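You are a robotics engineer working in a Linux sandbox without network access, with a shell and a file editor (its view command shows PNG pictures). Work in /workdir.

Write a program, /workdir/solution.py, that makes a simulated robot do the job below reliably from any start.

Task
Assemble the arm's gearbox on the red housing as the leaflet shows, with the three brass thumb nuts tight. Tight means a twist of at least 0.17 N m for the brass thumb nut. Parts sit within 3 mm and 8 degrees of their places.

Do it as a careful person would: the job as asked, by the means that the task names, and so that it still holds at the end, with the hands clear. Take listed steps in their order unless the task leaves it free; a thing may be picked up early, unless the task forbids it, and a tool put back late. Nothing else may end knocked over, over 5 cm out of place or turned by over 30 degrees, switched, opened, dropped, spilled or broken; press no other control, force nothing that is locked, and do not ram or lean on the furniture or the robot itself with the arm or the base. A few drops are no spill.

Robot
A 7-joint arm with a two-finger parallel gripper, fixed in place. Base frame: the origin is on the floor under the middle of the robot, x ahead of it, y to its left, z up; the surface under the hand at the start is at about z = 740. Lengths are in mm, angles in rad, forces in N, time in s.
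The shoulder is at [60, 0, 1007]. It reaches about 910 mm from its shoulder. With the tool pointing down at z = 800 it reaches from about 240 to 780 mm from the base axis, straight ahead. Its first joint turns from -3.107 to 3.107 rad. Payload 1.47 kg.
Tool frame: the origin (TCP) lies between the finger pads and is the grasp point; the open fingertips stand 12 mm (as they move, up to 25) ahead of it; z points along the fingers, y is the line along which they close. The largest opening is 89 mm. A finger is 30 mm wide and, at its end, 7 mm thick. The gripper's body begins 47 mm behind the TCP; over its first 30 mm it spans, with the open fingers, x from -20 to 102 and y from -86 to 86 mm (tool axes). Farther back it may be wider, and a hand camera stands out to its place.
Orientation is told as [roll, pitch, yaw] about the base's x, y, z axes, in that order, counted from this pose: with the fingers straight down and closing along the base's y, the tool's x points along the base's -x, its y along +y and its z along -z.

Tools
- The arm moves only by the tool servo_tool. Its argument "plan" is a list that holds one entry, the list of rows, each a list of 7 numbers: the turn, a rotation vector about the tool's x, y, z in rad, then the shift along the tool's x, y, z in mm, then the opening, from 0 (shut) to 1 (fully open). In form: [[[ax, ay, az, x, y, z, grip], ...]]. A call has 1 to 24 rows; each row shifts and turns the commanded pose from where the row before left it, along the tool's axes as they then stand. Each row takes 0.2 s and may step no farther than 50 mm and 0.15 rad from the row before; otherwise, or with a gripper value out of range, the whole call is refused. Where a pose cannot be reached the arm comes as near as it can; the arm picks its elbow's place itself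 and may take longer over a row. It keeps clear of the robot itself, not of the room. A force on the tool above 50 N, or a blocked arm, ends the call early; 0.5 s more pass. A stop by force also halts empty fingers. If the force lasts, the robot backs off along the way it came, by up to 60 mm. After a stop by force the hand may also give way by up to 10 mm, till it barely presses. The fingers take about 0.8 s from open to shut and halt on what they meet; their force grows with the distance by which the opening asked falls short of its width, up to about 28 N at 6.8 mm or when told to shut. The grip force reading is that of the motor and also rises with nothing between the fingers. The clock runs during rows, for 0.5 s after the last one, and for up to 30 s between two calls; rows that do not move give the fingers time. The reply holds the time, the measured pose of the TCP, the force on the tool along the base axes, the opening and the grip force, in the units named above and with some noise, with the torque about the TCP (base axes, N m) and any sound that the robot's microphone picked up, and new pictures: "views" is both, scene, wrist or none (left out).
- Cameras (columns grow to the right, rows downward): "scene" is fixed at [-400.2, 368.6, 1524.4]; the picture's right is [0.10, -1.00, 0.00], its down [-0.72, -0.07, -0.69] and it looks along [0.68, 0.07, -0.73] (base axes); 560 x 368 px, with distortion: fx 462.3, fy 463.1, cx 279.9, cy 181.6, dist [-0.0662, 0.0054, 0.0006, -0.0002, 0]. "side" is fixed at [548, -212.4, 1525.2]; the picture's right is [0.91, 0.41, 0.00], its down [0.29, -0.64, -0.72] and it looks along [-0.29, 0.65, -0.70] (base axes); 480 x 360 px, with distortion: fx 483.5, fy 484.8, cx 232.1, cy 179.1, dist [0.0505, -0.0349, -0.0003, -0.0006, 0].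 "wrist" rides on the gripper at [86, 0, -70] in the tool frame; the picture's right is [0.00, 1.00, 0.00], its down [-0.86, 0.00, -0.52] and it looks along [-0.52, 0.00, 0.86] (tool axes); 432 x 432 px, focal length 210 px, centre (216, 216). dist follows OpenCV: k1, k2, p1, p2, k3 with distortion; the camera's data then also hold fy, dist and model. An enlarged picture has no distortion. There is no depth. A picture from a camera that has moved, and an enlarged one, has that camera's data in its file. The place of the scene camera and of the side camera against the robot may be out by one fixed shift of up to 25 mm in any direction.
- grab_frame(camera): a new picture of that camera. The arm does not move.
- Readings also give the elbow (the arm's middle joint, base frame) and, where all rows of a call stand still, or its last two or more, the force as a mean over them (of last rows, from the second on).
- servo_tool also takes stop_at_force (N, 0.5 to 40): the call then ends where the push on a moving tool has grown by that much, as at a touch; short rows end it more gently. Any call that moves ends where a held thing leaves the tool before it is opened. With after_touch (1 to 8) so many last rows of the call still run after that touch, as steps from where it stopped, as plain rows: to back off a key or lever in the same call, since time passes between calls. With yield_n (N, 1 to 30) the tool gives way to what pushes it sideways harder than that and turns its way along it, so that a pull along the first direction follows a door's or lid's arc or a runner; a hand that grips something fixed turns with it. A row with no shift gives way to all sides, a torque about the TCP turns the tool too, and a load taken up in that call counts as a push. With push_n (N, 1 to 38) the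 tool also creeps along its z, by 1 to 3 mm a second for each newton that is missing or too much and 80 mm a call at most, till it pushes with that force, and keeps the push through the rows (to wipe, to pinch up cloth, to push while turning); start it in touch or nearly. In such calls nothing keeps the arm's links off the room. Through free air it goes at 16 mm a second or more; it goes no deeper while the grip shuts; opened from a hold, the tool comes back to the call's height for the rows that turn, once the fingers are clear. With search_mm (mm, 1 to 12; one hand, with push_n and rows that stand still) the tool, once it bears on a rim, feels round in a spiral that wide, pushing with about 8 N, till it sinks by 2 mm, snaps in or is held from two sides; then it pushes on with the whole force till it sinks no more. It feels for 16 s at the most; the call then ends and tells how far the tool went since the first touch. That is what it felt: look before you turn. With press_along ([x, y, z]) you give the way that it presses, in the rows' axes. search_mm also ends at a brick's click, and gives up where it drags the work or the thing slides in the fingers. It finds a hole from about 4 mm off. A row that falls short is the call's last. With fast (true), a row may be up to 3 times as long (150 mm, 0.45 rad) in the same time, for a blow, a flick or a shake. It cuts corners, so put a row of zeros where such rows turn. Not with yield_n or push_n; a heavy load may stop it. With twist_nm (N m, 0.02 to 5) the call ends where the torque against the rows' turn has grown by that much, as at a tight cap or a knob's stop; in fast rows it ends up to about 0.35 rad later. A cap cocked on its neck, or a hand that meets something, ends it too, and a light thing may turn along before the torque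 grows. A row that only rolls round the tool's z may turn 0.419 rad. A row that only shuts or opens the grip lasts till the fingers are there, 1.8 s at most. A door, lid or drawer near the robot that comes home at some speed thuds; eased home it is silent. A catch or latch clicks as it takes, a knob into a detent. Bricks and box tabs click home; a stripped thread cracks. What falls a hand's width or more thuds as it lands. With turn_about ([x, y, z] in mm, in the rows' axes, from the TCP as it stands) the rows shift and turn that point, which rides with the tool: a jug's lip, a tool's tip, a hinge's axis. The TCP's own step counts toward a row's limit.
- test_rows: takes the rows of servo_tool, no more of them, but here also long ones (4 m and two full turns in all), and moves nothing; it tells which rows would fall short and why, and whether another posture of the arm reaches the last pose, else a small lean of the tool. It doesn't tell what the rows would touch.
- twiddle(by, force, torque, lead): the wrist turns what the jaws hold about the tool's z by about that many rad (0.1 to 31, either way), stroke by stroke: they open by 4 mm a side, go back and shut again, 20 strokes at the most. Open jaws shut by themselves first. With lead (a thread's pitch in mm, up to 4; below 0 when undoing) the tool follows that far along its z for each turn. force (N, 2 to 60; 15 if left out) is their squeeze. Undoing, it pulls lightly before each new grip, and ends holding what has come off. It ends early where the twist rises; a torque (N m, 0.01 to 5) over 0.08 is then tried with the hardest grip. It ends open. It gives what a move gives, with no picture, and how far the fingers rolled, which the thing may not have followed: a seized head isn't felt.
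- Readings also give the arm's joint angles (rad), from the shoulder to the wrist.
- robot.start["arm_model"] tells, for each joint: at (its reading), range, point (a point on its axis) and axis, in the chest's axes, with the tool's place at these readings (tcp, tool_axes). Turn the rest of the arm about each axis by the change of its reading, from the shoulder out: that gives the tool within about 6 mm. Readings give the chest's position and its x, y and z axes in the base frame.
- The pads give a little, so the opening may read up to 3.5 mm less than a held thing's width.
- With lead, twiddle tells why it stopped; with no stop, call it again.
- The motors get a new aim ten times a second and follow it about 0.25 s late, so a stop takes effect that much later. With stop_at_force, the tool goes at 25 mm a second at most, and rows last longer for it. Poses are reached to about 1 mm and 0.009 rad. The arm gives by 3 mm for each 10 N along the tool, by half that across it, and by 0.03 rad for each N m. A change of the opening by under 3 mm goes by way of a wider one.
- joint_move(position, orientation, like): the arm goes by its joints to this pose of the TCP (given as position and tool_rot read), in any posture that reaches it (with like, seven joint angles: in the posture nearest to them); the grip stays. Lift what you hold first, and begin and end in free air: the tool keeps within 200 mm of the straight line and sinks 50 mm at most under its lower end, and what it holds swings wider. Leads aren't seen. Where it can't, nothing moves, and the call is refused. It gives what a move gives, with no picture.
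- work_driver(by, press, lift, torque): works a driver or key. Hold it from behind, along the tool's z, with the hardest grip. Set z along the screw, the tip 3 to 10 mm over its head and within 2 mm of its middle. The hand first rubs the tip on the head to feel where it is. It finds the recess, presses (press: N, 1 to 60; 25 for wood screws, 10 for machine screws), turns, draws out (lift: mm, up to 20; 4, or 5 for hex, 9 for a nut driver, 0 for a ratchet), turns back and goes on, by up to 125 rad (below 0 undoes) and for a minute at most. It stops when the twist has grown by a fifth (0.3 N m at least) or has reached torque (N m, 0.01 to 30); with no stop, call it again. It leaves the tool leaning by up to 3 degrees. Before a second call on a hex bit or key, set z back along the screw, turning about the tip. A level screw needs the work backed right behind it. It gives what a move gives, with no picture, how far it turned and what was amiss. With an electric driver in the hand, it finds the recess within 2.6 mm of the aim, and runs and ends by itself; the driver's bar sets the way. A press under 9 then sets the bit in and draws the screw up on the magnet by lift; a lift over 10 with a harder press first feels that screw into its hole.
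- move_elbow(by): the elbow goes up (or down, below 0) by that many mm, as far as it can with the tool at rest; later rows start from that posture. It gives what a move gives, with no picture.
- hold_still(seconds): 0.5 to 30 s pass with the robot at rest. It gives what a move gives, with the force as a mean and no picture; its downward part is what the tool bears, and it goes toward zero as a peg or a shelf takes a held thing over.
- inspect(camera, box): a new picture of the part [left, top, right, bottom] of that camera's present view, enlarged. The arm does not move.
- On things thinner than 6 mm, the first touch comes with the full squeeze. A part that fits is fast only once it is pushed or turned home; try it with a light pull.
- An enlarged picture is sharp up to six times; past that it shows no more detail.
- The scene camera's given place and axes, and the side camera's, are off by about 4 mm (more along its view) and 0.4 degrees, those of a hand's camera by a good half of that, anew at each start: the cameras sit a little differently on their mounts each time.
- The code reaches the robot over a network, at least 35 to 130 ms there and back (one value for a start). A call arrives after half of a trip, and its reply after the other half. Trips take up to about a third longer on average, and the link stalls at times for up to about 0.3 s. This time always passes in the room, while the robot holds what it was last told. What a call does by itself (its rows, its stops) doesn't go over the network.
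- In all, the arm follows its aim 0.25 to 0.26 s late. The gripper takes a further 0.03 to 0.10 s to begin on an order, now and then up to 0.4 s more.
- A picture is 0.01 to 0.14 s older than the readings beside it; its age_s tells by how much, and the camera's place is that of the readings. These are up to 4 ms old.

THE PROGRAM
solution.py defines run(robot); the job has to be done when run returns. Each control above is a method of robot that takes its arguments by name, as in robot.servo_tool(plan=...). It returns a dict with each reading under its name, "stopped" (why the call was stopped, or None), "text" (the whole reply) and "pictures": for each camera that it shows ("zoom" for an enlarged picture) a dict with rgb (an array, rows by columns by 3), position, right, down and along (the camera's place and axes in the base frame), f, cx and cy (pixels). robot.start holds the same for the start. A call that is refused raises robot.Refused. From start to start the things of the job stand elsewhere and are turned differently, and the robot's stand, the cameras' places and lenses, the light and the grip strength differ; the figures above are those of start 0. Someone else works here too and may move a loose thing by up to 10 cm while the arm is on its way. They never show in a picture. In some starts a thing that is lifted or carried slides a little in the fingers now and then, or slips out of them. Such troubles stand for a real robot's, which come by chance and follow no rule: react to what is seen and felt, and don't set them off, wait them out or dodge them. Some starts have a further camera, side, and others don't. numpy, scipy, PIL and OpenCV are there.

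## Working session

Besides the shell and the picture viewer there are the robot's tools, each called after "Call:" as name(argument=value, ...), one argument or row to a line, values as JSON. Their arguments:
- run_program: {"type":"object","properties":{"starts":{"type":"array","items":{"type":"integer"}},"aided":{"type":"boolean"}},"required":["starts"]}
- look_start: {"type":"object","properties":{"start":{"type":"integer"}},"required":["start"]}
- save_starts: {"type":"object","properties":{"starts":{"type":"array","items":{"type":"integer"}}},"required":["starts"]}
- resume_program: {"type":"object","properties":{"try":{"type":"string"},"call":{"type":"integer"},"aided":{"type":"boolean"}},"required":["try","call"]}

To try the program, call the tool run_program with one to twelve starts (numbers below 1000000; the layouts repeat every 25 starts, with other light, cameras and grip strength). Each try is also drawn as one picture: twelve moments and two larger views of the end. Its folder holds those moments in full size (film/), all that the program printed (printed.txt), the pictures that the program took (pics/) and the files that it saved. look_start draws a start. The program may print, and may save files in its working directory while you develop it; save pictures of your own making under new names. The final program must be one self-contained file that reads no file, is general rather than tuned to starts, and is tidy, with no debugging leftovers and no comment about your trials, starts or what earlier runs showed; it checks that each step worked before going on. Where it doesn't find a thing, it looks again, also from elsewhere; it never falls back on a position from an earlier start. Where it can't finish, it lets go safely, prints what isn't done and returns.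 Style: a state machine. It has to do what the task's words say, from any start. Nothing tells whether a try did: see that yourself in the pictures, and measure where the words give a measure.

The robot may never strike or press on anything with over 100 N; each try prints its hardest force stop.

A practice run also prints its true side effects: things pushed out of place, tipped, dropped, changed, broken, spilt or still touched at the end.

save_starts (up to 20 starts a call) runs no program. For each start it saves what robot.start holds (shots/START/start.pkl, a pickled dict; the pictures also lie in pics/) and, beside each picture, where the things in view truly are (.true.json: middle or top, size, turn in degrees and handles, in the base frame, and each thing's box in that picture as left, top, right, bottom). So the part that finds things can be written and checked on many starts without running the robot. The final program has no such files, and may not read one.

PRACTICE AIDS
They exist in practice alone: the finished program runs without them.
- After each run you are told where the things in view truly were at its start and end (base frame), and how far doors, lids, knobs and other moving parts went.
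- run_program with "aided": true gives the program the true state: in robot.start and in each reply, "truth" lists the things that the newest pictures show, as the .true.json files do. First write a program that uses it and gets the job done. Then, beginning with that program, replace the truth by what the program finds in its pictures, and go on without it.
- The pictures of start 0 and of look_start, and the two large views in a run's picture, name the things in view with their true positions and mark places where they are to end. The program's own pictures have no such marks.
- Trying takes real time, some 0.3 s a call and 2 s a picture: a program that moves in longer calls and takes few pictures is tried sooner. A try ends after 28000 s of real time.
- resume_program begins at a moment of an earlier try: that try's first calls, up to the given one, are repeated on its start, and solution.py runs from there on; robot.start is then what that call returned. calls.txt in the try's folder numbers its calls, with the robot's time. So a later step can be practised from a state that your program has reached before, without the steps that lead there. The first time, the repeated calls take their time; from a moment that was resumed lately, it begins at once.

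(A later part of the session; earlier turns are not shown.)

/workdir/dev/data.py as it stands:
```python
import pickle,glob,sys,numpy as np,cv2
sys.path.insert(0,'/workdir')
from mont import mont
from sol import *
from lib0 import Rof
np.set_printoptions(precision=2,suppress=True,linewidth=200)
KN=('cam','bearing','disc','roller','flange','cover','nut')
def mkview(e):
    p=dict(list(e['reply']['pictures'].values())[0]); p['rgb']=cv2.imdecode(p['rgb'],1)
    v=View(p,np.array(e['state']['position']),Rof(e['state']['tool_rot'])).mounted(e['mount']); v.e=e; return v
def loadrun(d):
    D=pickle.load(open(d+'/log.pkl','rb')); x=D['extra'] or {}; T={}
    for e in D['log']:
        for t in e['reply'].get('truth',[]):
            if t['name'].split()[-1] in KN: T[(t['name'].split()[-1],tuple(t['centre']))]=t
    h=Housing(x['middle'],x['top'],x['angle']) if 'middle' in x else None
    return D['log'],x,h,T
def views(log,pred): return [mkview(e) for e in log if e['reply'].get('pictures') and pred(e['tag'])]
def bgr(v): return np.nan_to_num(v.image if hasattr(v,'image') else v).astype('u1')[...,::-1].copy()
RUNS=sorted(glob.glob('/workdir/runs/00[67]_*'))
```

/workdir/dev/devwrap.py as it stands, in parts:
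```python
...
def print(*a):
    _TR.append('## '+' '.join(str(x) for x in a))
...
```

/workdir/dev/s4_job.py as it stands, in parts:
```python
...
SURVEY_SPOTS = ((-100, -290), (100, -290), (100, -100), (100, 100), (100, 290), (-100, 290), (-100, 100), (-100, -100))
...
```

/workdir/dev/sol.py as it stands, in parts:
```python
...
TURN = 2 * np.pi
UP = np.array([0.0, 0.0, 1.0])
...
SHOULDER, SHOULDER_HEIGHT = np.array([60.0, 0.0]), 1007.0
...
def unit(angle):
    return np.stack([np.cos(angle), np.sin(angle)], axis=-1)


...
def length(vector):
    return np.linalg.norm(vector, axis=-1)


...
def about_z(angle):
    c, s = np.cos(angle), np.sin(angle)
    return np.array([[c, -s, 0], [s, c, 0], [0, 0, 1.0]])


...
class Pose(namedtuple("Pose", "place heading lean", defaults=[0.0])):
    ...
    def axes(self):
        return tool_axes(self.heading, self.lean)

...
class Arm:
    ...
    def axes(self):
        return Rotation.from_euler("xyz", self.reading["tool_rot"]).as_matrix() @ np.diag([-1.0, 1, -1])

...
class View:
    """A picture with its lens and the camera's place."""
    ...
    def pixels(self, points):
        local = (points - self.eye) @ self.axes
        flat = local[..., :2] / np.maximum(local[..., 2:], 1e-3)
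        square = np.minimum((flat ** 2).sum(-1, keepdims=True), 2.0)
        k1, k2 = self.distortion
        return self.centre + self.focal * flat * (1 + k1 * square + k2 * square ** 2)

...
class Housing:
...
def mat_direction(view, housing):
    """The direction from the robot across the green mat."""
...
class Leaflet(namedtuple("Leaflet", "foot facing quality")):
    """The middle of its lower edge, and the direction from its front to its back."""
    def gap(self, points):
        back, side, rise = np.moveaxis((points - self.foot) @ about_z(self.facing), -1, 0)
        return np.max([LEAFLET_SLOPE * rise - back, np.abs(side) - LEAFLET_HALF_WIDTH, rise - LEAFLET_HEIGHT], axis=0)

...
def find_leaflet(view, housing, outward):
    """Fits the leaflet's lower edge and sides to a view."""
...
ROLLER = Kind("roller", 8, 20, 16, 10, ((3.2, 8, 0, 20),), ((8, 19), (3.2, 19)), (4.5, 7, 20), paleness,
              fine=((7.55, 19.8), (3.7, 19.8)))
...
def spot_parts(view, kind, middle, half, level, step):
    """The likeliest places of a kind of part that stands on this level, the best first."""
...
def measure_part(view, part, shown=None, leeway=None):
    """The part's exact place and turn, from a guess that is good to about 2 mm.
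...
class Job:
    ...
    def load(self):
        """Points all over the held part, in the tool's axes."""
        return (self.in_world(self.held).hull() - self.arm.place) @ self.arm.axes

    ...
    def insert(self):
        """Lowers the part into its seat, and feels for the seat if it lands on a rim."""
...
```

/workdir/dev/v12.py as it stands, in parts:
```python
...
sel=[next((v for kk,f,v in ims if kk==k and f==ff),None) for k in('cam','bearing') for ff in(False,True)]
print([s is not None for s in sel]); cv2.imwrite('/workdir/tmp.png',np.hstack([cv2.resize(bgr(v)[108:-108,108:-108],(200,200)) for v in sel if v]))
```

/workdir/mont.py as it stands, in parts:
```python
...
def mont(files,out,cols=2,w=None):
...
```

Call:
run_program(
  starts=[12,13,14,15,16,17,18,19,20,21],
  aided=false,
)

```text
start 12: the program ran to its end; ended at 1208 s after 325 calls; force stops 0; side effects: none; picture: runs/021_start12/film.png
truly, at the start (base frame, mm): brass cam middle [541.0, -311.0, 746.0], turned -52.0 degrees; ball bearing middle [655.0, -182.0, 746.0], turned -55.0 degrees; lobed disc middle [221.0, -288.0, 749.0], turned 153.0 degrees; roller middle [551.0, -194.0, 750.0], turned 75.0 degrees; roller middle [408.0, -115.0, 750.0], turned 95.0 degrees; roller middle [318.0, -177.0, 750.0], turned 40.0 degrees; roller middle [352.0, -256.0, 750.0], turned -118.0 degrees; roller middle [504.0, 37.0, 750.0], turned 3.0 degrees; roller middle [611.0, -67.0, 750.0], turned 101.0 degrees; roller middle [616.0, -202.0, 750.0], turned 56.0 degrees; output flange middle [114.0, -346.0, 764.0], turned -70.0 degrees; spoked cover middle [366.0, -427.0, 748.0], turned 64.0 degrees; brass thumb nut middle [370.0, -187.0, 747.0], turned -68.0 degrees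; brass thumb nut middle [559.0, 13.0, 747.0], turned -25.0 degrees; brass thumb nut middle [472.0, -354.0, 747.0], turned 18.0 degrees; leaflet middle [682.0, -414.0, 873.0], turned -136.0 degrees
truly, at the end (base frame, mm): brass cam middle [442.0, -234.0, 804.0], turned -137.0 degrees; ball bearing middle [442.0, -235.0, 804.0], turned -81.0 degrees; lobed disc middle [442.0, -235.0, 807.0], turned -135.0 degrees; roller middle [488.0, -217.0, 808.0], turned 152.0 degrees; roller middle [459.0, -189.0, 808.0], turned -30.0 degrees; roller middle [411.0, -264.0, 808.0], turned -110.0 degrees; roller middle [399.0, -227.0, 808.0], turned 50.0 degrees; roller middle [419.0, -193.0, 808.0], turned 73.0 degrees; roller middle [483.0, -257.0, 808.0], turned -4.0 degrees; output flange middle [444.0, -232.0, 824.0], turned -14.0 degrees; spoked cover middle [437.0, -234.0, 829.0], turned 105.0 degrees; brass thumb nut middle [460.0, -173.0, 833.0], turned 10.0 degrees; brass thumb nut middle [385.0, -248.0, 833.0], turned -91.0 degrees; brass thumb nut middle [487.0, -275.0, 833.0], turned 28.0 degrees; leaflet middle [682.0, -414.0, 873.0], turned -136.0 degrees
truly, parts that move: teal mailer left inner wall turns from 90 (shut) to 0 (open) degrees: -0 at the start, -0 to -0 on the way, -0 at the end

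start 13: the program ran to its end; ended at 1213 s after 360 calls; force stops 0; side effects: none; picture: runs/021_start13/film.png
truly, at the start (base frame, mm): brass cam middle [111.0, 433.0, 746.0], turned 122.0 degrees; ball bearing middle [291.0, 478.0, 746.0], turned 146.0 degrees; lobed disc middle [258.0, 355.0, 749.0], turned -20.0 degrees; roller middle [401.0, 285.0, 750.0], turned 47.0 degrees; roller middle [242.0, 582.0, 750.0], turned 143.0 degrees; roller middle [255.0, 223.0, 750.0], turned -63.0 degrees; roller middle [493.0, 451.0, 750.0], turned 1.0 degrees; roller middle [18.0, 469.0, 750.0], turned 44.0 degrees; roller middle [215.0, 443.0, 750.0], turned -6.0 degrees; roller middle [342.0, 531.0, 750.0], turned -75.0 degrees; output flange middle [455.0, 128.0, 764.0], turned 95.0 degrees; spoked cover middle [601.0, 285.0, 748.0], turned 50.0 degrees; brass thumb nut middle [398.0, 553.0, 747.0], turned 51.0 degrees; brass thumb nut middle [521.0, 403.0, 747.0], turned -36.0 degrees; brass thumb nut middle [105.0, 523.0, 747.0], turned -89.0 degrees; teal mailer left inner wall middle [584.0, 37.0, 741.0], turned to -0.0 degrees (shut 90.0, open 0.0)
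truly, at the end (base frame, mm): brass cam middle [375.0, 372.0, 804.0], turned -45.0 degrees; lobed disc middle [375.0, 372.0, 807.0], turned 77.0 degrees; roller middle [406.0, 341.0, 808.0], turned 48.0 degrees; roller middle [335.0, 349.0, 808.0], turned 127.0 degrees; roller middle [330.0, 389.0, 808.0], turned -112.0 degrees; roller middle [419.0, 378.0, 808.0], turned 26.0 degrees; roller middle [368.0, 328.0, 808.0], turned 76.0 degrees; roller middle [358.0, 417.0, 808.0], turned 2.0 degrees; roller middle [398.0, 413.0, 808.0], turned 31.0 degrees; output flange middle [373.0, 373.0, 824.0], turned 136.0 degrees; spoked cover middle [365.0, 376.0, 829.0], turned 75.0 degrees; brass thumb nut middle [314.0, 389.0, 833.0], turned -30.0 degrees; brass thumb nut middle [416.0, 416.0, 833.0], turned -53.0 degrees; brass thumb nut middle [389.0, 314.0, 833.0], turned -159.0 degrees; teal mailer left inner wall middle [584.0, 37.0, 741.0], turned to -0.0 degrees (shut 90.0, open 0.0); teal mailer left wall top middle [608.0, 13.0, 741.0], turned to -0.0 degrees (shut 90.0, open 0.0)
truly, parts that move: teal mailer left inner wall turns from 90 (shut) to 0 (open) degrees: -0 at the start, -0 to -0 on the way, -0 at the end; teal mailer left wall top turns from 90 (shut) to 0 (open) degrees: -0 at the start, -0 to -0 on the way, -0 at the end
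roller: it slipped out of the fingers
nut: it slipped out of the fingers

start 14: the program ran to its end; ended at 1501 s after 440 calls; force stops 0; side effects: none; picture: runs/021_start14/film.png
truly, at the start (base frame, mm): brass cam middle [479.0, 238.0, 746.0], turned 4.0 degrees; ball bearing middle [249.0, 384.0, 746.0], turned 39.0 degrees; lobed disc middle [437.0, 144.0, 749.0], turned -125.0 degrees; roller middle [418.0, 252.0, 750.0], turned -177.0 degrees; roller middle [308.0, 426.0, 750.0], turned 114.0 degrees; roller middle [521.0, 215.0, 750.0], turned 20.0 degrees; roller middle [450.0, 430.0, 750.0], turned -6.0 degrees; roller middle [383.0, 274.0, 750.0], turned 35.0 degrees; roller middle [466.0, 598.0, 750.0], turned -95.0 degrees; roller middle [382.0, 460.0, 750.0], turned -76.0 degrees; output flange middle [570.0, 60.0, 764.0], turned 111.0 degrees; spoked cover middle [591.0, 274.0, 748.0], turned -48.0 degrees; brass thumb nut middle [536.0, 484.0, 747.0], turned -95.0 degrees; brass thumb nut middle [386.0, 603.0, 747.0], turned 4.0 degrees; brass thumb nut middle [196.0, 434.0, 747.0], turned -63.0 degrees
truly, at the end (base frame, mm): brass cam middle [481.0, 336.0, 804.0], turned -45.0 degrees; ball bearing middle [481.0, 336.0, 804.0], turned 34.0 degrees; lobed disc middle [481.0, 337.0, 807.0], turned -42.0 degrees; roller middle [436.0, 353.0, 808.0], turned 137.0 degrees; roller middle [440.0, 313.0, 808.0], turned 90.0 degrees; roller middle [512.0, 306.0, 808.0], turned 72.0 degrees; roller middle [464.0, 382.0, 808.0], turned -51.0 degrees; roller middle [474.0, 292.0, 808.0], turned -158.0 degrees; roller middle [504.0, 377.0, 808.0], turned 64.0 degrees; output flange middle [480.0, 338.0, 824.0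], turned 139.0 degrees; spoked cover middle [485.0, 344.0, 829.0], turned -45.0 degrees; brass thumb nut middle [523.0, 381.0, 833.0], turned -153.0 degrees; brass thumb nut middle [495.0, 279.0, 833.0], turned -64.0 degrees; brass thumb nut middle [421.0, 354.0, 833.0], turned -132.0 degrees
truly, parts that move: teal mailer left inner wall turns from 90 (shut) to 0 (open) degrees: -0 at the start, -0 to -0 on the way, -0 at the end
nut: it slipped out of the fingers
nut: it slipped out of the fingers
nut: it slipped out of the fingers

start 15: the program ran to its end; ended at 1314 s after 424 calls; force stops 0; side effects: none; picture: runs/021_start15/film.png
truly, at the start (base frame, mm): brass cam middle [76.0, 448.0, 746.0], turned 138.0 degrees; ball bearing middle [179.0, 504.0, 746.0], turned -60.0 degrees; lobed disc middle [224.0, 378.0, 749.0], turned 47.0 degrees; roller middle [-11.0, 516.0, 750.0], turned 41.0 degrees; roller middle [106.0, 558.0, 750.0], turned -105.0 degrees; roller middle [375.0, 280.0, 750.0], turned -124.0 degrees; roller middle [386.0, 575.0, 750.0], turned 52.0 degrees; roller middle [281.0, 594.0, 750.0], turned 107.0 degrees; roller middle [30.0, 583.0, 750.0], turned -14.0 degrees; roller middle [350.0, 638.0, 750.0], turned 151.0 degrees; output flange middle [424.0, 428.0, 764.0], turned 78.0 degrees; spoked cover middle [598.0, 307.0, 748.0], turned 134.0 degrees; brass thumb nut middle [184.0, 683.0, 747.0], turned -37.0 degrees; brass thumb nut middle [302.0, 552.0, 747.0], turned 46.0 degrees; brass thumb nut middle [214.0, 745.0, 747.0], turned -124.0 degrees
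truly, at the end (base frame, mm): brass cam middle [305.0, 442.0, 804.0], turned -44.0 degrees; ball bearing middle [305.0, 443.0, 804.0], turned -104.0 degrees; lobed disc middle [305.0, 443.0, 807.0], turned 14.0 degrees; roller middle [298.0, 398.0, 808.0], turned 30.0 degrees; roller middle [259.0, 459.0, 808.0], turned 166.0 degrees; roller middle [335.0, 411.0, 808.0], turned -49.0 degrees; roller middle [349.0, 449.0, 808.0], turned -14.0 degrees; roller middle [327.0, 483.0, 808.0], turned 42.0 degrees; roller middle [264.0, 420.0, 808.0], turned -65.0 degrees; roller middle [288.0, 488.0, 808.0], turned 47.0 degrees; output flange middle [303.0, 444.0, 824.0], turned 75.0 degrees; spoked cover middle [305.0, 437.0, 829.0], turned -165.0 degrees; brass thumb nut middle [244.0, 460.0, 833.0], turned -74.0 degrees; brass thumb nut middle [346.0, 487.0, 833.0], turned 5.0 degrees; brass thumb nut middle [318.0, 385.0, 833.0], turned -179.0 degrees
truly, parts that move: teal mailer left inner wall turns from 90 (shut) to 0 (open) degrees: -0 at the start, -0 to -0 on the way, -0 at the end; teal mailer left lid wing turns from 90 (shut) to 0 (open) degrees: 0 at the start, 0 to 0 on the way, 0 at the end
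cam: it slipped out of the fingers
cam: stopped in row 1: the held thing left the tool; the commanded pose is now the measured one
roller: it is not where it was
roller: it slipped out of the fingers
roller: it slipped out of the fingers

start 16: the program ran to its end; ended at 1271 s after 382 calls; force stops 0; side effects: none; picture: runs/021_start16/film.png
truly, at the start (base frame, mm): brass cam middle [301.0, 236.0, 746.0], turned 43.0 degrees; ball bearing middle [62.0, 495.0, 746.0], turned 113.0 degrees; lobed disc middle [418.0, 144.0, 749.0], turned 8.0 degrees; roller middle [475.0, 392.0, 750.0], turned 108.0 degrees; roller middle [301.0, 510.0, 750.0], turned -25.0 degrees; roller middle [215.0, 621.0, 750.0], turned 23.0 degrees; roller middle [181.0, 538.0, 750.0], turned 113.0 degrees; roller middle [226.0, 460.0, 750.0], turned 131.0 degrees; roller middle [323.0, 307.0, 750.0], turned 82.0 degrees; roller middle [149.0, 617.0, 750.0], turned -38.0 degrees; output flange middle [503.0, 49.0, 764.0], turned 138.0 degrees; spoked cover middle [639.0, 193.0, 748.0], turned -128.0 degrees; brass thumb nut middle [453.0, 449.0, 747.0], turned 41.0 degrees; brass thumb nut middle [238.0, 550.0, 747.0], turned -122.0 degrees; brass thumb nut middle [152.0, 451.0, 747.0], turned -166.0 degrees; leaflet middle [526.0, 618.0, 873.0], turned -46.0 degrees
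truly, at the end (base frame, mm): brass cam middle [375.0, 371.0, 804.0], turned -46.0 degrees; ball bearing middle [376.0, 371.0, 804.0], turned 72.0 degrees; lobed disc middle [376.0, 371.0, 807.0], turned -43.0 degrees; roller middle [406.0, 341.0, 808.0], turned -161.0 degrees; roller middle [398.0, 413.0, 808.0], turned -73.0 degrees; roller middle [334.0, 349.0, 808.0], turned 4.0 degrees; roller middle [330.0, 389.0, 808.0], turned 34.0 degrees; roller middle [358.0, 417.0, 808.0], turned 93.0 degrees; roller middle [419.0, 379.0, 808.0], turned 55.0 degrees; roller middle [368.0, 328.0, 808.0], turned 2.0 degrees; output flange middle [373.0, 374.0, 824.0], turned 136.0 degrees; spoked cover middle [376.0, 366.0, 829.0], turned -165.0 degrees; brass thumb nut middle [416.0, 416.0, 833.0], turned 57.0 degrees; brass thumb nut middle [389.0, 314.0, 833.0], turned 168.0 degrees; brass thumb nut middle [314.0, 389.0, 833.0], turned 135.0 degrees; leaflet middle [526.0, 618.0, 873.0], turned -46.0 degrees
truly, parts that move: teal mailer left inner wall turns from 90 (shut) to 0 (open) degrees: -0 at the start, -0 to -0 on the way, -0 at the end; teal mailer left lid wing turns from 90 (shut) to 0 (open) degrees: 0 at the start, 0 to 0 on the way, 0 at the end
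roller: it is not where it was
roller: it slipped out of the fingers
roller: stopped in row 1: the held thing left the tool; the commanded pose is now the measured one
flange: it has slid in the fingers

start 17: the program ran to its end; ended at 1222 s after 348 calls; force stops 0; side effects: none; picture: runs/021_start17/film.png
truly, at the start (base frame, mm): brass cam middle [401.0, -650.0, 746.0], turned -117.0 degrees; ball bearing middle [372.0, -402.0, 746.0], turned -87.0 degrees; lobed disc middle [13.0, -401.0, 749.0], turned -144.0 degrees; roller middle [310.0, -536.0, 750.0], turned -56.0 degrees; roller middle [342.0, -696.0, 750.0], turned 57.0 degrees; roller middle [166.0, -686.0, 750.0], turned -105.0 degrees; roller middle [114.0, -704.0, 750.0], turned 161.0 degrees; roller middle [197.0, -633.0, 750.0], turned -158.0 degrees; roller middle [213.0, -678.0, 750.0], turned 39.0 degrees; roller middle [350.0, -446.0, 750.0], turned 125.0 degrees; output flange middle [-109.0, -376.0, 764.0], turned 36.0 degrees; spoked cover middle [-52.0, -582.0, 748.0], turned -41.0 degrees; brass thumb nut middle [69.0, -583.0, 747.0], turned 127.0 degrees; brass thumb nut middle [102.0, -359.0, 747.0], turned 94.0 degrees; brass thumb nut middle [184.0, -416.0, 747.0], turned 45.0 degrees
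truly, at the end (base frame, mm): brass cam middle [147.0, -528.0, 804.0], turned 170.0 degrees; ball bearing middle [147.0, -528.0, 804.0], turned -92.0 degrees; lobed disc middle [148.0, -528.0, 807.0], turned -58.0 degrees; roller middle [192.0, -548.0, 808.0], turned -50.0 degrees; roller middle [122.0, -492.0, 808.0], turned -11.0 degrees; roller middle [121.0, -564.0, 808.0], turned -168.0 degrees; roller middle [160.0, -573.0, 808.0], turned 172.0 degrees; roller middle [104.0, -528.0, 808.0], turned -95.0 degrees; roller middle [160.0, -483.0, 808.0], turned 3.0 degrees; roller middle [191.0, -508.0, 808.0], turned 44.0 degrees; output flange middle [150.0, -528.0, 824.0], turned 63.0 degrees; spoked cover middle [157.0, -524.0, 829.0], turned -60.0 degrees; brass thumb nut middle [150.0, -589.0, 833.0], turned 168.0 degrees; brass thumb nut middle [97.0, -498.0, 833.0], turned 76.0 degrees; brass thumb nut middle [203.0, -498.0, 833.0], turned -93.0 degrees
truly, parts that move: teal mailer left inner wall turns from 90 (shut) to 0 (open) degrees: -0 at the start, -0 to -0 on the way, -0 at the end

start 18: the program ran to its end; ended at 1145 s after 331 calls; force stops 0; side effects: none; picture: runs/021_start18/film.png
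truly, at the start (base frame, mm): brass cam middle [528.0, 139.0, 746.0], turned -77.0 degrees; ball bearing middle [445.0, 465.0, 746.0], turned 82.0 degrees; lobed disc middle [387.0, 90.0, 749.0], turned 14.0 degrees; roller middle [415.0, 401.0, 750.0], turned -116.0 degrees; roller middle [390.0, 437.0, 750.0], turned 107.0 degrees; roller middle [676.0, 285.0, 750.0], turned 67.0 degrees; roller middle [478.0, 322.0, 750.0], turned 8.0 degrees; roller middle [387.0, 267.0, 750.0], turned -47.0 degrees; roller middle [444.0, 511.0, 750.0], turned 170.0 degrees; roller middle [394.0, 497.0, 750.0], turned 3.0 degrees; output flange middle [645.0, 115.0, 764.0], turned -74.0 degrees; spoked cover middle [640.0, -60.0, 748.0], turned -129.0 degrees; brass thumb nut middle [580.0, 428.0, 747.0], turned 177.0 degrees; brass thumb nut middle [541.0, 358.0, 747.0], turned 146.0 degrees; brass thumb nut middle [609.0, 315.0, 747.0], turned -21.0 degrees
truly, at the end (base frame, mm): brass cam middle [527.0, 247.0, 804.0], turned -98.0 degrees; ball bearing middle [527.0, 248.0, 804.0], turned 53.0 degrees; lobed disc middle [527.0, 247.0, 807.0], turned 30.0 degrees; roller middle [548.0, 292.0, 808.0], turned -180.0 degrees; roller middle [508.0, 292.0, 808.0], turned 6.0 degrees; roller middle [564.0, 222.0, 808.0], turned 11.0 degrees; roller middle [573.0, 260.0, 808.0], turned -83.0 degrees; roller middle [528.0, 204.0, 808.0], turned -16.0 degrees; roller middle [492.0, 222.0, 808.0], turned -168.0 degrees; roller middle [483.0, 260.0, 808.0], turned -41.0 degrees; output flange middle [528.0, 250.0, 824.0], turned -90.0 degrees; spoked cover middle [536.0, 250.0, 829.0], turned -90.0 degrees; brass thumb nut middle [497.0, 197.0, 833.0], turned 129.0 degrees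; brass thumb nut middle [497.0, 303.0, 833.0], turned 61.0 degrees; brass thumb nut middle [589.0, 250.0, 833.0], turned -55.0 degrees
truly, parts that move: teal mailer left inner wall turns from 90 (shut) to 0 (open) degrees: -0 at the start, -0 to -0 on the way, -0 at the end; teal mailer left lid wing turns from 90 (shut) to 0 (open) degrees: 0 at the start, 0 to 0 on the way, 0 at the end

start 19: the program ran to its end; ended at 1265 s after 359 calls; force stops 0; side effects: none; picture: runs/021_start19/film.png
truly, at the start (base frame, mm): brass cam middle [495.0, 354.0, 746.0], turned 20.0 degrees; ball bearing middle [326.0, 219.0, 746.0], turned 112.0 degrees; lobed disc middle [316.0, -26.0, 749.0], turned 61.0 degrees; roller middle [513.0, -59.0, 750.0], turned -108.0 degrees; roller middle [351.0, 85.0, 750.0], turned -177.0 degrees; roller middle [324.0, 386.0, 750.0], turned 4.0 degrees; roller middle [466.0, 259.0, 750.0], turned -136.0 degrees; roller middle [483.0, 190.0, 750.0], turned -171.0 degrees; roller middle [534.0, 37.0, 750.0], turned -25.0 degrees; roller middle [627.0, 308.0, 750.0], turned 154.0 degrees; output flange middle [424.0, -152.0, 764.0], turned -131.0 degrees; spoked cover middle [558.0, -178.0, 748.0], turned -172.0 degrees; brass thumb nut middle [702.0, 323.0, 747.0], turned -122.0 degrees; brass thumb nut middle [409.0, 392.0, 747.0], turned -89.0 degrees; brass thumb nut middle [410.0, 252.0, 747.0], turned 160.0 degrees; folded club t-shirt middle [338.0, 613.0, 771.0], turned -89.0 degrees
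truly, at the end (base frame, mm): brass cam middle [478.0, 97.0, 804.0], turned -91.0 degrees; ball bearing middle [478.0, 97.0, 804.0], turned 87.0 degrees; lobed disc middle [478.0, 97.0, 807.0], turned 91.0 degrees; roller middle [458.0, 141.0, 808.0], turned -148.0 degrees; roller middle [498.0, 142.0, 808.0], turned -162.0 degrees; roller middle [442.0, 72.0, 808.0], turned 47.0 degrees; roller middle [523.0, 110.0, 808.0], turned 160.0 degrees; roller middle [514.0, 71.0, 808.0], turned 86.0 degrees; roller middle [478.0, 54.0, 808.0], turned 31.0 degrees; roller middle [433.0, 111.0, 808.0], turned 140.0 degrees; output flange middle [477.0, 100.0, 824.0], turned -89.0 degrees; spoked cover middle [474.0, 93.0, 829.0], turned 150.0 degrees; brass thumb nut middle [447.0, 47.0, 833.0], turned 176.0 degrees; brass thumb nut middle [447.0, 153.0, 833.0], turned -151.0 degrees; brass thumb nut middle [539.0, 100.0, 833.0], turned 103.0 degrees; folded club t-shirt middle [338.0, 613.0, 771.0], turned -89.0 degrees
truly, parts that move: teal mailer left inner wall turns from 90 (shut) to 0 (open) degrees: -0 at the start, -0 to -0 on the way, -0 at the end

start 20: the program ran to its end; ended at 631 s after 321 calls; force stops 0; side effects: none; picture: runs/021_start20/film.png
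truly, at the start (base frame, mm): brass cam middle [310.0, 345.0, 746.0], turned -28.0 degrees; ball bearing middle [288.0, 607.0, 746.0], turned -151.0 degrees; lobed disc middle [447.0, 177.0, 749.0], turned 82.0 degrees; roller middle [318.0, 414.0, 750.0], turned -106.0 degrees; roller middle [355.0, 323.0, 750.0], turned -61.0 degrees; roller middle [478.0, 501.0, 750.0], turned -160.0 degrees; roller middle [389.0, 291.0, 750.0], turned 78.0 degrees; roller middle [457.0, 754.0, 750.0], turned 111.0 degrees; roller middle [399.0, 762.0, 750.0], turned -80.0 degrees; roller middle [199.0, 404.0, 750.0], turned 107.0 degrees; output flange middle [521.0, 96.0, 764.0], turned 124.0 degrees; spoked cover middle [572.0, 346.0, 748.0], turned 12.0 degrees; brass thumb nut middle [258.0, 693.0, 747.0], turned -14.0 degrees; brass thumb nut middle [409.0, 522.0, 747.0], turned 70.0 degrees; brass thumb nut middle [447.0, 571.0, 747.0], turned -144.0 degrees; folded club t-shirt middle [-52.0, 673.0, 771.0], turned -44.0 degrees
truly, at the end (base frame, mm): brass cam middle [411.0, 406.0, 804.0], turned -46.0 degrees; ball bearing middle [411.0, 406.0, 804.0], turned -171.0 degrees; lobed disc middle [411.0, 407.0, 807.0], turned 75.0 degrees; roller middle [433.0, 448.0, 808.0], turned 87.0 degrees; roller middle [393.0, 452.0, 808.0], turned -37.0 degrees; roller middle [454.0, 414.0, 808.0], turned 179.0 degrees; roller middle [441.0, 376.0, 808.0], turned 101.0 degrees; roller middle [457.0, 754.0, 750.0], turned 111.0 degrees; roller middle [370.0, 384.0, 808.0], turned -95.0 degrees; roller middle [365.0, 424.0, 808.0], turned 36.0 degrees; output flange middle [521.0, 96.0, 764.0], turned 124.0 degrees; spoked cover middle [572.0, 346.0, 748.0], turned 12.0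 degrees; brass thumb nut middle [258.0, 693.0, 747.0], turned -14.0 degrees; brass thumb nut middle [409.0, 522.0, 747.0], turned 70.0 degrees; brass thumb nut middle [447.0, 571.0, 747.0], turned -144.0 degrees; folded club t-shirt middle [-52.0, 673.0, 771.0], turned -44.0 degrees
truly, parts that move: teal mailer left inner wall turns from 90 (shut) to 0 (open) degrees: -0 at the start, -0 to -0 on the way, -0 at the end; teal mailer left back ear turns from 90 (shut) to 0 (open) degrees: 0 at the start, 0 to 0 on the way, 0 at the end
Not done, as the roller was not found: roller, flange, cover, nut, nut, nut

start 21: the program ran to its end; ended at 1280 s after 386 calls; force stops 0; side effects: none; picture: runs/021_start21/film.png
truly, at the start (base frame, mm): brass cam middle [107.0, 565.0, 746.0], turned 162.0 degrees; ball bearing middle [57.0, 583.0, 746.0], turned 22.0 degrees; lobed disc middle [314.0, 404.0, 749.0], turned 1.0 degrees; roller middle [463.0, 586.0, 750.0], turned 42.0 degrees; roller middle [461.0, 332.0, 750.0], turned 14.0 degrees; roller middle [327.0, 741.0, 750.0], turned -173.0 degrees; roller middle [350.0, 700.0, 750.0], turned -53.0 degrees; roller middle [430.0, 617.0, 750.0], turned 79.0 degrees; roller middle [145.0, 635.0, 750.0], turned -147.0 degrees; roller middle [287.0, 665.0, 750.0], turned 167.0 degrees; output flange middle [499.0, 236.0, 764.0], turned 134.0 degrees; spoked cover middle [643.0, 363.0, 748.0], turned 45.0 degrees; brass thumb nut middle [502.0, 429.0, 747.0], turned 21.0 degrees; brass thumb nut middle [165.0, 469.0, 747.0], turned -99.0 degrees; brass thumb nut middle [206.0, 543.0, 747.0], turned 48.0 degrees; folded club t-shirt middle [-52.0, 743.0, 771.0], turned -44.0 degrees
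truly, at the end (base frame, mm): brass cam middle [411.0, 478.0, 804.0], turned -42.0 degrees; ball bearing middle [411.0, 478.0, 804.0], turned -15.0 degrees; lobed disc middle [410.0, 478.0, 807.0], turned 76.0 degrees; roller middle [454.0, 485.0, 808.0], turned -33.0 degrees; roller middle [441.0, 447.0, 808.0], turned -87.0 degrees; roller middle [404.0, 434.0, 808.0], turned -120.0 degrees; roller middle [365.0, 495.0, 808.0], turned -128.0 degrees; roller middle [433.0, 518.0, 808.0], turned 32.0 degrees; roller middle [370.0, 455.0, 808.0], turned -173.0 degrees; roller middle [393.0, 523.0, 808.0], turned 174.0 degrees; output flange middle [409.0, 479.0, 824.0], turned 136.0 degrees; spoked cover middle [402.0, 481.0, 829.0], turned 75.0 degrees; brass thumb nut middle [452.0, 523.0, 833.0], turned 40.0 degrees; brass thumb nut middle [424.0, 420.0, 833.0], turned -160.0 degrees; brass thumb nut middle [350.0, 495.0, 833.0], turned 2.0 degrees; folded club t-shirt middle [-52.0, 743.0, 771.0], turned -44.0 degrees
truly, parts that move: teal mailer left inner wall turns from 90 (shut) to 0 (open) degrees: -0 at the start, -0 to -0 on the way, -0 at the end
roller: it is not where it was
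roller: it slipped out of the fingers
```

View /workdir/runs/021_start20/film.png

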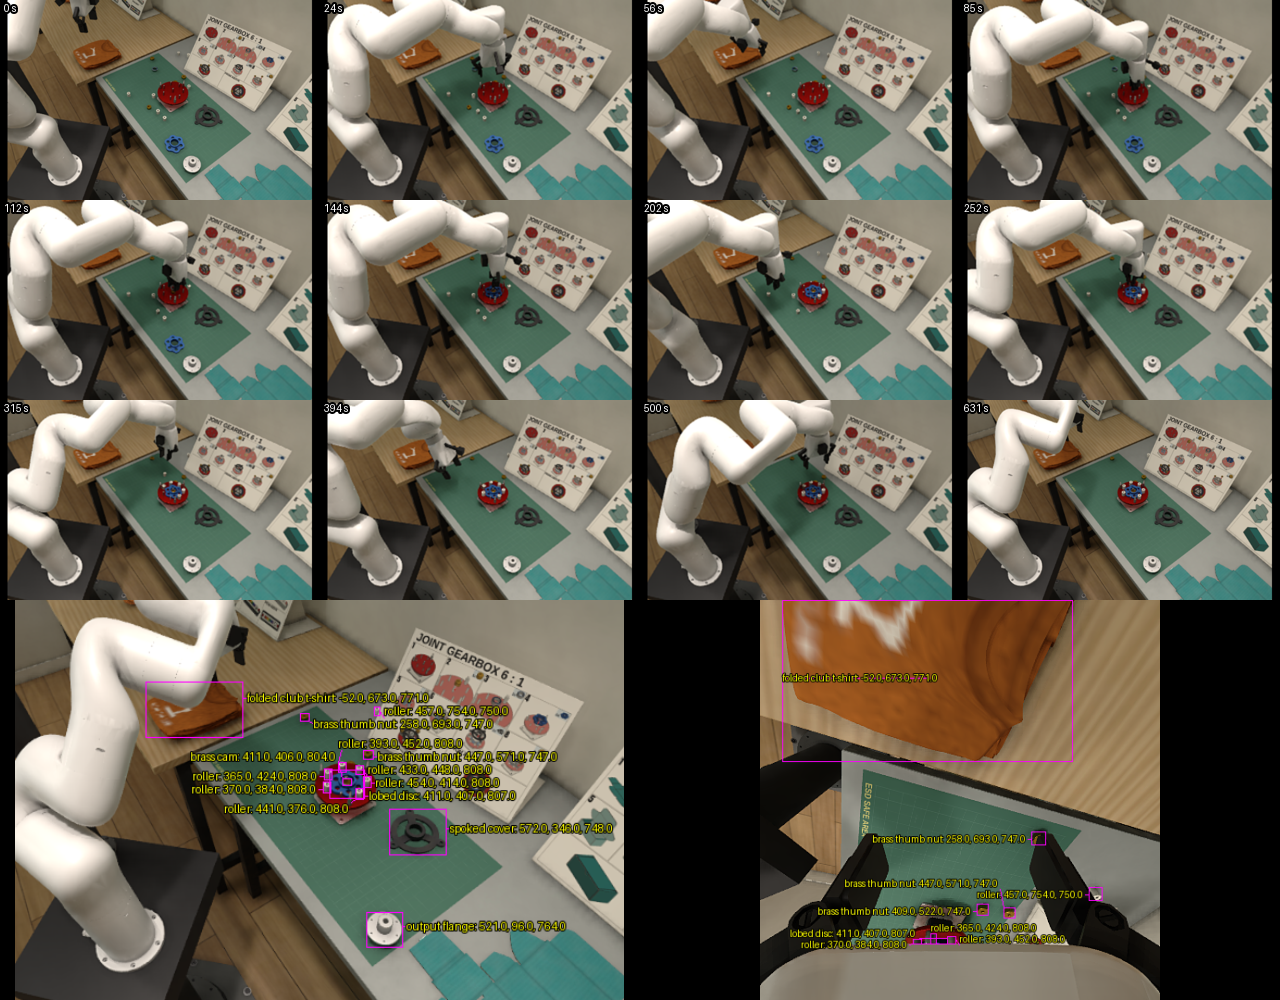

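```bash
cd /workdir/runs/021_start20; ls pics | grep png | tr '\n' ' '; cat pics/030_zoom.json 2>/dev/null | head -c 600; cat /tmp/ev.txt
```

```text
000_scene.png 000_side.png 000_wrist.png 003_wrist.png 005_zoom.png 008_zoom.png 010_zoom.png 013_zoom.png 015_zoom.png 018_zoom.png 020_zoom.png 021_zoom.png 024_wrist.png 026_zoom.png 029_zoom.png 031_zoom.png 034_zoom.png 036_zoom.png 039_zoom.png 041_zoom.png 044_zoom.png 048_zoom.png 051_zoom.png 058_zoom.png 063_zoom.png 065_zoom.png 069_zoom.png 072_zoom.png 079_zoom.png 084_zoom.png 087_zoom.png 091_zoom.png 098_zoom.png 103_zoom.png 105_zoom.png 108_zoom.png 112_zoom.png 118_zoom.png 122_zoom.png 126_zoom.png 129_zoom.png 135_zoom.png 139_zoom.png 144_zoom.png 148_zoom.png 156_zoom.png 160_zoom.png 163_zoom.png 167_zoom.png 172_zoom.png 177_zoom.png 180_zoom.png 183_zoom.png 190_zoom.png 196_zoom.png 199_zoom.png 202_zoom.png 213_zoom.png 217_zoom.png 223_zoom.png 228_zoom.png 231_zoom.png 233_zoom.png 235_zoom.png 237_zoom.png 240_zoom.png 242_zoom.png 244_zoom.png 247_zoom.png 250_zoom.png 252_zoom.png 256_zoom.png 258_zoom.png 260_zoom.png 263_zoom.png 267_zoom.png 269_zoom.png 271_zoom.png 273_zoom.png 275_zoom.png 278_zoom.png 281_zoom.png 283_zoom.png 285_zoom.png 287_zoom.png 289_zoom.png 292_zoom.png 294_zoom.png 296_zoom.png 298_zoom.png 300_zoom.png 302_zoom.png 304_zoom.png 308_zoom.png 310_zoom.png 312_zoom.png 314_zoom.png 316_zoom.png 318_zoom.png 322_zoom.png 324_zoom.png 326_zoom.png 328_zoom.png 330_zoom.png 332_zoom.png 335_zoom.png 337_zoom.png 339_zoom.png 341_zoom.png 343_zoom.png 345_zoom.png 347_zoom.png 349_zoom.png 352_zoom.png 354_zoom.png 356_zoom.png 358_zoom.png 360_zoom.png 362_zoom.png 364_zoom.png 56 runs
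cam [0.76 0.8  0.8  0.82 0.82 0.82 0.82 0.82] med 0.87
bearing [0.48 0.49 0.49 0.5  0.51 0.51 0.56 0.56] med 0.68
disc [0.8  0.81 0.81 0.82 0.82 0.82 0.85 0.85] med 0.88
roller [0.5  0.54 0.57 0.65 0.66 0.68 0.68 0.68] med 0.89
flange [0.69 0.72 0.74 0.74 0.76 0.77 0.77 0.77] med 0.87
cover [0.47 0.47 0.48 0.48 0.48 0.48 0.49 0.51] med 0.57
nut [0.62 0.65 0.66 0.73 0.73 0.74 0.75 0.75] med 0.89
016_start60 [('roller', 0.55, [697.0, 75.0])]
017_start77 [('roller', 0.46, [452.0, 631.0])]
20_start106 [('roller', 0.58, [697.0, 155.0])]
20_start110 [('roller', 0.5, [697.0, 76.0])]
```

```bash
cd /workdir/dev; cat /workdir/runs/021_start20/pics/036_zoom.json; cat > rawv.py <<'E'
import json,glob,sys,numpy as np,cv2
sys.path.insert(0,'/workdir')
from mont import mont
from sol import *
np.set_printoptions(precision=2,suppress=True,linewidth=200)
def rawview(png):
    p=json.load(open(png[:-4]+'.json')); p['rgb']=cv2.imread(png)[...,::-1].copy()
    if 'along' not in p: print(p)
    v=View(p); v.name=png.split('/')[-1]; return v
E
cat ../mont.py
```

```text
{"position": [276.3, 684.4, 1029.8], "right": [0.9525, -0.3047, -0.0018], "down": [-0.2953, -0.9247, 0.2405], "along": [-0.0749, -0.2285, -0.9706], "f": 392.8, "cx": 218.8, "cy": 340.4, "age_s": 0.044}import sys, cv2, numpy as np
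def mont(files,out,cols=2,w=None):
    ims=[cv2.imread(f) if isinstance(f,str) else f for f in files]
    if w: ims=[cv2.resize(i,(w,int(i.shape[0]*w/i.shape[1])),interpolation=cv2.INTER_CUBIC if w>i.shape[1] else cv2.INTER_AREA) for i in ims]
    H=max(i.shape[0] for i in ims);W=max(i.shape[1] for i in ims)
    rows=(len(ims)+cols-1)//cols
    M=np.zeros((rows*H,cols*W,3),np.uint8)
    for k,i in enumerate(ims):
        M[k//cols*H:k//cols*H+i.shape[0],k%cols*W:k%cols*W+i.shape[1]]=i
    cv2.imwrite(out,M)
if __name__=='__main__':
    mont(sys.argv[4:],sys.argv[1],int(sys.argv[2]),int(sys.argv[3]) or None)
```

```bash
cd /workdir/dev; cat > an13.py <<'E'
from rawv import *
T=np.array([457,754,740.]); ims=[]
for f in sorted(glob.glob('/workdir/runs/021_start20/pics/*_zoom.png')):
    v=rawview(f); px=v.pixels(T+10*UP)
    if (px>5).all() and (px<v.image.shape[0]-5).all() and (T-v.eye)@v.axes[:,2]>0:
        sp=spot_parts(v,ROLLER,T,12,740.,0.9)
        q=[(round(s.quality,2),round(measure_part(v,s).quality,2)) for s in sp[:2]]
        print(v.name,v.eye,px,round(v.focal[0]),round(length(T-v.eye)),q)
        im=v.image.astype('u1')[...,::-1].copy(); cv2.circle(im,tuple(int(a) for a in px),25,(255,0,255),1); cv2.putText(im,v.name[:3],(5,20),0,.7,(0,0,255),2); ims.append(im)
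mont(ims[:12],'/workdir/tmp.png',4,380)
E
python3 an13.py
```

```text
Traceback (most recent call last):
  File "/workdir/dev/an13.py", line 10, in <module>
    mont(ims[:12],'/workdir/tmp.png',4,380)
    ~~~~^^^^^^^^^^^^^^^^^^^^^^^^^^^^^^^^^^^
  File "/workdir/mont.py", line 5, in mont
    H=max(i.shape[0] for i in ims);W=max(i.shape[1] for i in ims)
ValueError: max() iterable argument is empty
```

View /workdir/tmp.png

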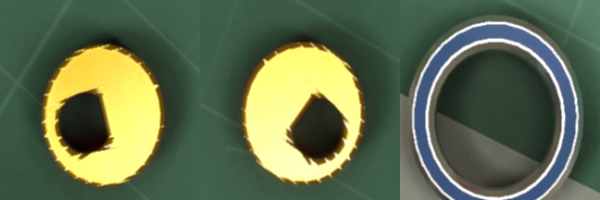

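```bash
cd /workdir/dev; cat > an13.py <<'E'
from rawv import *
T=np.array([457,754,740.]); ims=[]
for f in sorted(glob.glob('/workdir/runs/021_start20/pics/*_zoom.png')):
    v=rawview(f); px=v.pixels(T[None]+10*UP)[0]
    if v.name[:3] in ('034','036','039','041'):
        print(v.name,v.eye,px,v.image.shape,round(v.focal[0]),round(length(T-v.eye)))
        im=v.image.astype('u1')[...,::-1].copy(); cv2.circle(im,tuple(int(a) for a in px),25,(255,0,255),1); cv2.putText(im,v.name[:3],(5,20),0,.7,(0,0,255),2); ims.append(im)
mont(ims[:12],'/workdir/tmp.png',4,380)
o=np.radians(44.); print((T[:2]-[409,408])@about_z(o)[:2,:2], length(T[:2]-SHOULDER))
E
python3 an13.py
```

```text
034_zoom.png [ 410.7  550.2 1031. ] [  94.78 -122.47] (432, 432, 3) 402 358
036_zoom.png [ 276.3  684.4 1029.8] [463.93  39.77] (432, 432, 3) 393 349
039_zoom.png [ 132.4  544.7 1030.4] [ 763.06 -245.09] (432, 432, 3) 398 483
041_zoom.png [ 267.6  408.7 1031.1] [ 248.87 -662.07] (432, 432, 3) 394 490
[274.88 215.55] 852.1296849658507
```

View /workdir/tmp.png

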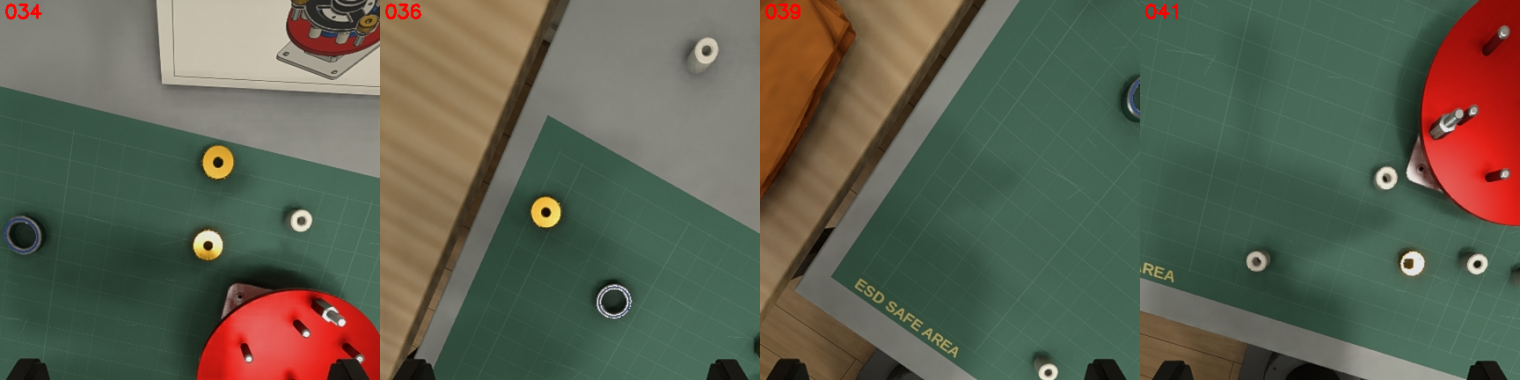

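Call:
save_starts(
  starts=[12,13,14,15,16,17,18,19,20,21],
)

```text
shots/12: start.pkl, pics/000_scene.true.json, pics/000_wrist.true.json, pics/000_side.true.json
shots/13: start.pkl, pics/000_scene.true.json, pics/000_wrist.true.json, pics/000_side.true.json
shots/14: start.pkl, pics/000_scene.true.json, pics/000_wrist.true.json, pics/000_side.true.json
shots/15: start.pkl, pics/000_scene.true.json, pics/000_wrist.true.json, pics/000_side.true.json
shots/16: start.pkl, pics/000_scene.true.json, pics/000_wrist.true.json, pics/000_side.true.json
shots/17: start.pkl, pics/000_scene.true.json, pics/000_wrist.true.json, pics/000_side.true.json
shots/18: start.pkl, pics/000_scene.true.json, pics/000_wrist.true.json, pics/000_side.true.json
shots/19: start.pkl, pics/000_scene.true.json, pics/000_wrist.true.json, pics/000_side.true.json
shots/20: start.pkl, pics/000_scene.true.json, pics/000_wrist.true.json, pics/000_side.true.json
shots/21: start.pkl, pics/000_scene.true.json, pics/000_wrist.true.json, pics/000_side.true.json
```

```bash
cd /workdir; ls shots; ls shots/12 shots/12/pics; head -c 900 shots/12/pics/000_scene.true.json
```

```text
0
1
10
11
12
13
14
15
16
17
18
19
2
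20
21
3
4
5
6
7
8
9
shots/12:
pics
start.pkl

shots/12/pics:
000_scene.json
000_scene.png
000_scene.true.json
000_side.json
000_side.png
000_side.true.json
000_wrist.json
000_wrist.png
000_wrist.true.json
{"time_s": 0.0, "things": [{"name": "brass cam", "centre": [541.0, -311.0, 746.0], "size": [20.0, 20.0, 12.0], "yaw": -52.0, "tilt": 0, "foot_top_z": [740.0, 752.0], "box": [216, 205, 225, 214]}, {"name": "ball bearing", "centre": [655.0, -182.0, 746.0], "size": [30.0, 30.0, 12.0], "yaw": -55.0, "tilt": 0, "foot_top_z": [740.0, 752.0], "box": [184, 259, 199, 274]}, {"name": "lobed disc", "centre": [221.0, -288.0, 749.0], "size": [74.0, 81.0, 18.0], "yaw": 153.0, "tilt": 0, "foot_top_z": [740.0, 758.0], "box": [323, 164, 351, 186]}, {"name": "roller", "centre": [551.0, -194.0, 750.0], "size": [16.0, 16.0, 20.0], "yaw": 75.0, "tilt": 0, "foot_top_z": [740.0, 760.0], "box": [231, 239, 239, 249]}, {"name": "roller", "centre": [408.0, -115.0, 750.0], "size": [16.0, 16.0, 20.0], "yaw": 95.0, "tilt": 0, "foot_top_z": [740.0, 760.0], "box": [305, 241, 312, 251]}, {"name": "roller", "centre": [31
```

```bash
cd /workdir/dev; cat > an14.py <<'E'
from data import *
import json
from rawv import rawview
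# housing middle, outward
H={12:(444,-232,-46),13:(373,373,45),14:(480,338,45),15:(303,444,45),16:(373,374,44),17:(150,-528,-100),18:(528,250,0),19:(477,100,0),20:(409,408,44),21:(409,479,45)}
P={}
for d in RUNS:
    log,x,h,T=loadrun(d); P[int(d.split('start')[1])%25]=[h.middle,x['outward'] if 'outward' in x else None,[(k,np.array(c)) for (k,c) in T],None]
for d in sorted(glob.glob('/workdir/runs/0[12]*_start*/log.pkl')):
    n=int(d.split('start')[1].split('/')[0])%25
    if P[n][3] is None:
        x=pickle.load(open(d,'rb'))['extra']
        if x and 'leaflet' in x and len(x['leaflet'])==3: P[n][1]=x['outward']; P[n][3]=Leaflet(*x['leaflet'])
for n,(a,b,o) in H.items():
    T={}
    for f in glob.glob(f'/workdir/shots/{n}/pics/*.true.json'):
        for t in json.load(open(f))['things']:
            if t['name'].split()[-1] in KN: T[(t['name'].split()[-1],tuple(t['centre']))]=1
    h=Housing(np.array([a,b],float),798.)
    f=sorted(glob.glob(f'/workdir/runs/021_start{n}/pics/*_wrist.png'))
    o=mat_direction(rawview(f[1]),h); L=find_leaflet(rawview(f[2]),h,o)
    P[n]=[h.middle,o,[(k,np.array(c)) for k,c in T],L]
pickle.dump({n:(m,o,T,tuple(L)) for n,(m,o,T,L) in P.items()},open('layouts.pkl','wb'))
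im=np.full((800,1100,3),255,np.uint8)
px=lambda q:(int(550-q[1]),int(450-q[0]))
for n,(m,o,T,L) in sorted(P.items()):
    R=about_z(o)[:2,:2]; Q=np.array([(c[:2]-m)@R for k,c in T]); g=[L.gap(c[None])[0] for k,c in T]
    print(n,len(T),'hous',round(length(m-SHOULDER)),'out',Q[:,0].min().round(),Q[:,0].max().round(),'aside',Q[:,1].min().round(),Q[:,1].max().round(),'reach',max(round(length(c[:2]-SHOULDER)) for k,c in T),'leaf',((L.foot[:2]-m)@R).round(),round(np.degrees(L.facing-o)),round(L.quality,2),'gap',round(min(g)),T[int(np.argmin(g))][0])
    for q,(k,c) in zip(Q,T): cv2.circle(im,px(q),4,(0,0,255) if k in('disc','flange','cover') else (0,120,0),-1)
    e=[(L.foot[:2]+s*210*unit(L.facing+TURN/4)-m)@R for s in(-1,1)]; cv2.line(im,px(e[0]),px(e[1]),(200,150,0),1)
for s in SURVEY_SPOTS: cv2.circle(im,px(s),150,(150,150,150),1)
cv2.circle(im,px((0,0)),70,(0,0,200),2); cv2.imwrite('/workdir/tmp.png',im)
E
OMP_NUM_THREADS=1 python3 an14.py
```

```text
0 15 hous 522 out -186.0 197.0 aside -328.0 269.0 reach 824 leaf [238.   6.] 2 210.0 gap 54 bearing
1 15 hous 518 out -176.0 131.0 aside -235.0 275.0 reach 656 leaf [214. -30.] -1 210.0 gap 89 roller
2 15 hous 569 out -182.0 95.0 aside -263.0 316.0 reach 779 leaf [157.  74.] 2 210.0 gap 58 nut
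3 15 hous 554 out -198.0 169.0 aside -321.0 334.0 reach 794 leaf [238.   6.] -7 210.0 gap 87 roller
4 15 hous 522 out -181.0 168.0 aside -291.0 249.0 reach 776 leaf [232.  34.] 6 210.0 gap 47 roller
5 15 hous 642 out -165.0 159.0 aside -284.0 316.0 reach 836 leaf [232. -34.] -9 210.0 gap 107 nut
6 15 hous 464 out -166.0 100.0 aside -328.0 320.0 reach 696 leaf [193.  46.] -1 210.0 gap 98 nut
7 15 hous 554 out -196.0 121.0 aside -274.0 277.0 reach 765 leaf [238.  66.] -6 210.0 gap 129 bearing
8 15 hous 430 out -171.0 129.0 aside -306.0 337.0 reach 662 leaf [229. -46.] 1 210.0 gap 104 roller
9 15 hous 593 out -189.0 150.0 aside -291.0 286.0 reach 828 leaf [226.  82.] -7 210.0 gap 82 roller
10 15 hous 444 out -213.0 116.0 aside -326.0 333.0 reach 639 leaf [205.  30.] -8 210.0 gap 94 bearing
11 15 hous 371 out -200.0 144.0 aside -321.0 222.0 reach 571 leaf [226.  34.] 3 210.0 gap 76 nut
12 15 hous 449 out -152.0 124.0 aside -314.0 254.0 reach 622 leaf [202.  46.] -2 0.58 gap 79 cam
13 15 hous 487 out -190.0 145.0 aside -231.0 319.0 reach 648 leaf [217. -26.] 7 0.53 gap 58 nut
14 15 hous 539 out -167.0 173.0 aside -261.0 268.0 reach 723 leaf [226. 102.] -6 0.56 gap 66 roller
15 15 hous 506 out -174.0 169.0 aside -304.0 290.0 reach 761 leaf [220.  70.] -4 0.58 gap 57 roller
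16 15 hous 488 out -148.0 110.0 aside -324.0 330.0 reach 640 leaf [187.  70.] 1 0.54 gap 81 nut
17 15 hous 536 out -169.0 176.0 aside -260.0 252.0 reach 751 leaf [223. -34.] 2 0.59 gap 50 roller
18 15 hous 531 out -141.0 148.0 aside -310.0 261.0 reach 679 leaf [226.  74.] 1 0.59 gap 82 roller
19 15 hous 429 out -162.0 227.0 aside -279.0 293.0 reach 719 leaf [220. -46.] -9 0.54 gap 55 nut
20 15 hous 537 out -153.0 277.0 aside -301.0 309.0 reach 852 leaf [223. -66.] 11 0.54 gap 53 nut
21 15 hous 593 out -177.0 131.0 aside -249.0 325.0 reach 788 leaf [220. -26.] -11 0.55 gap 98 cover
```

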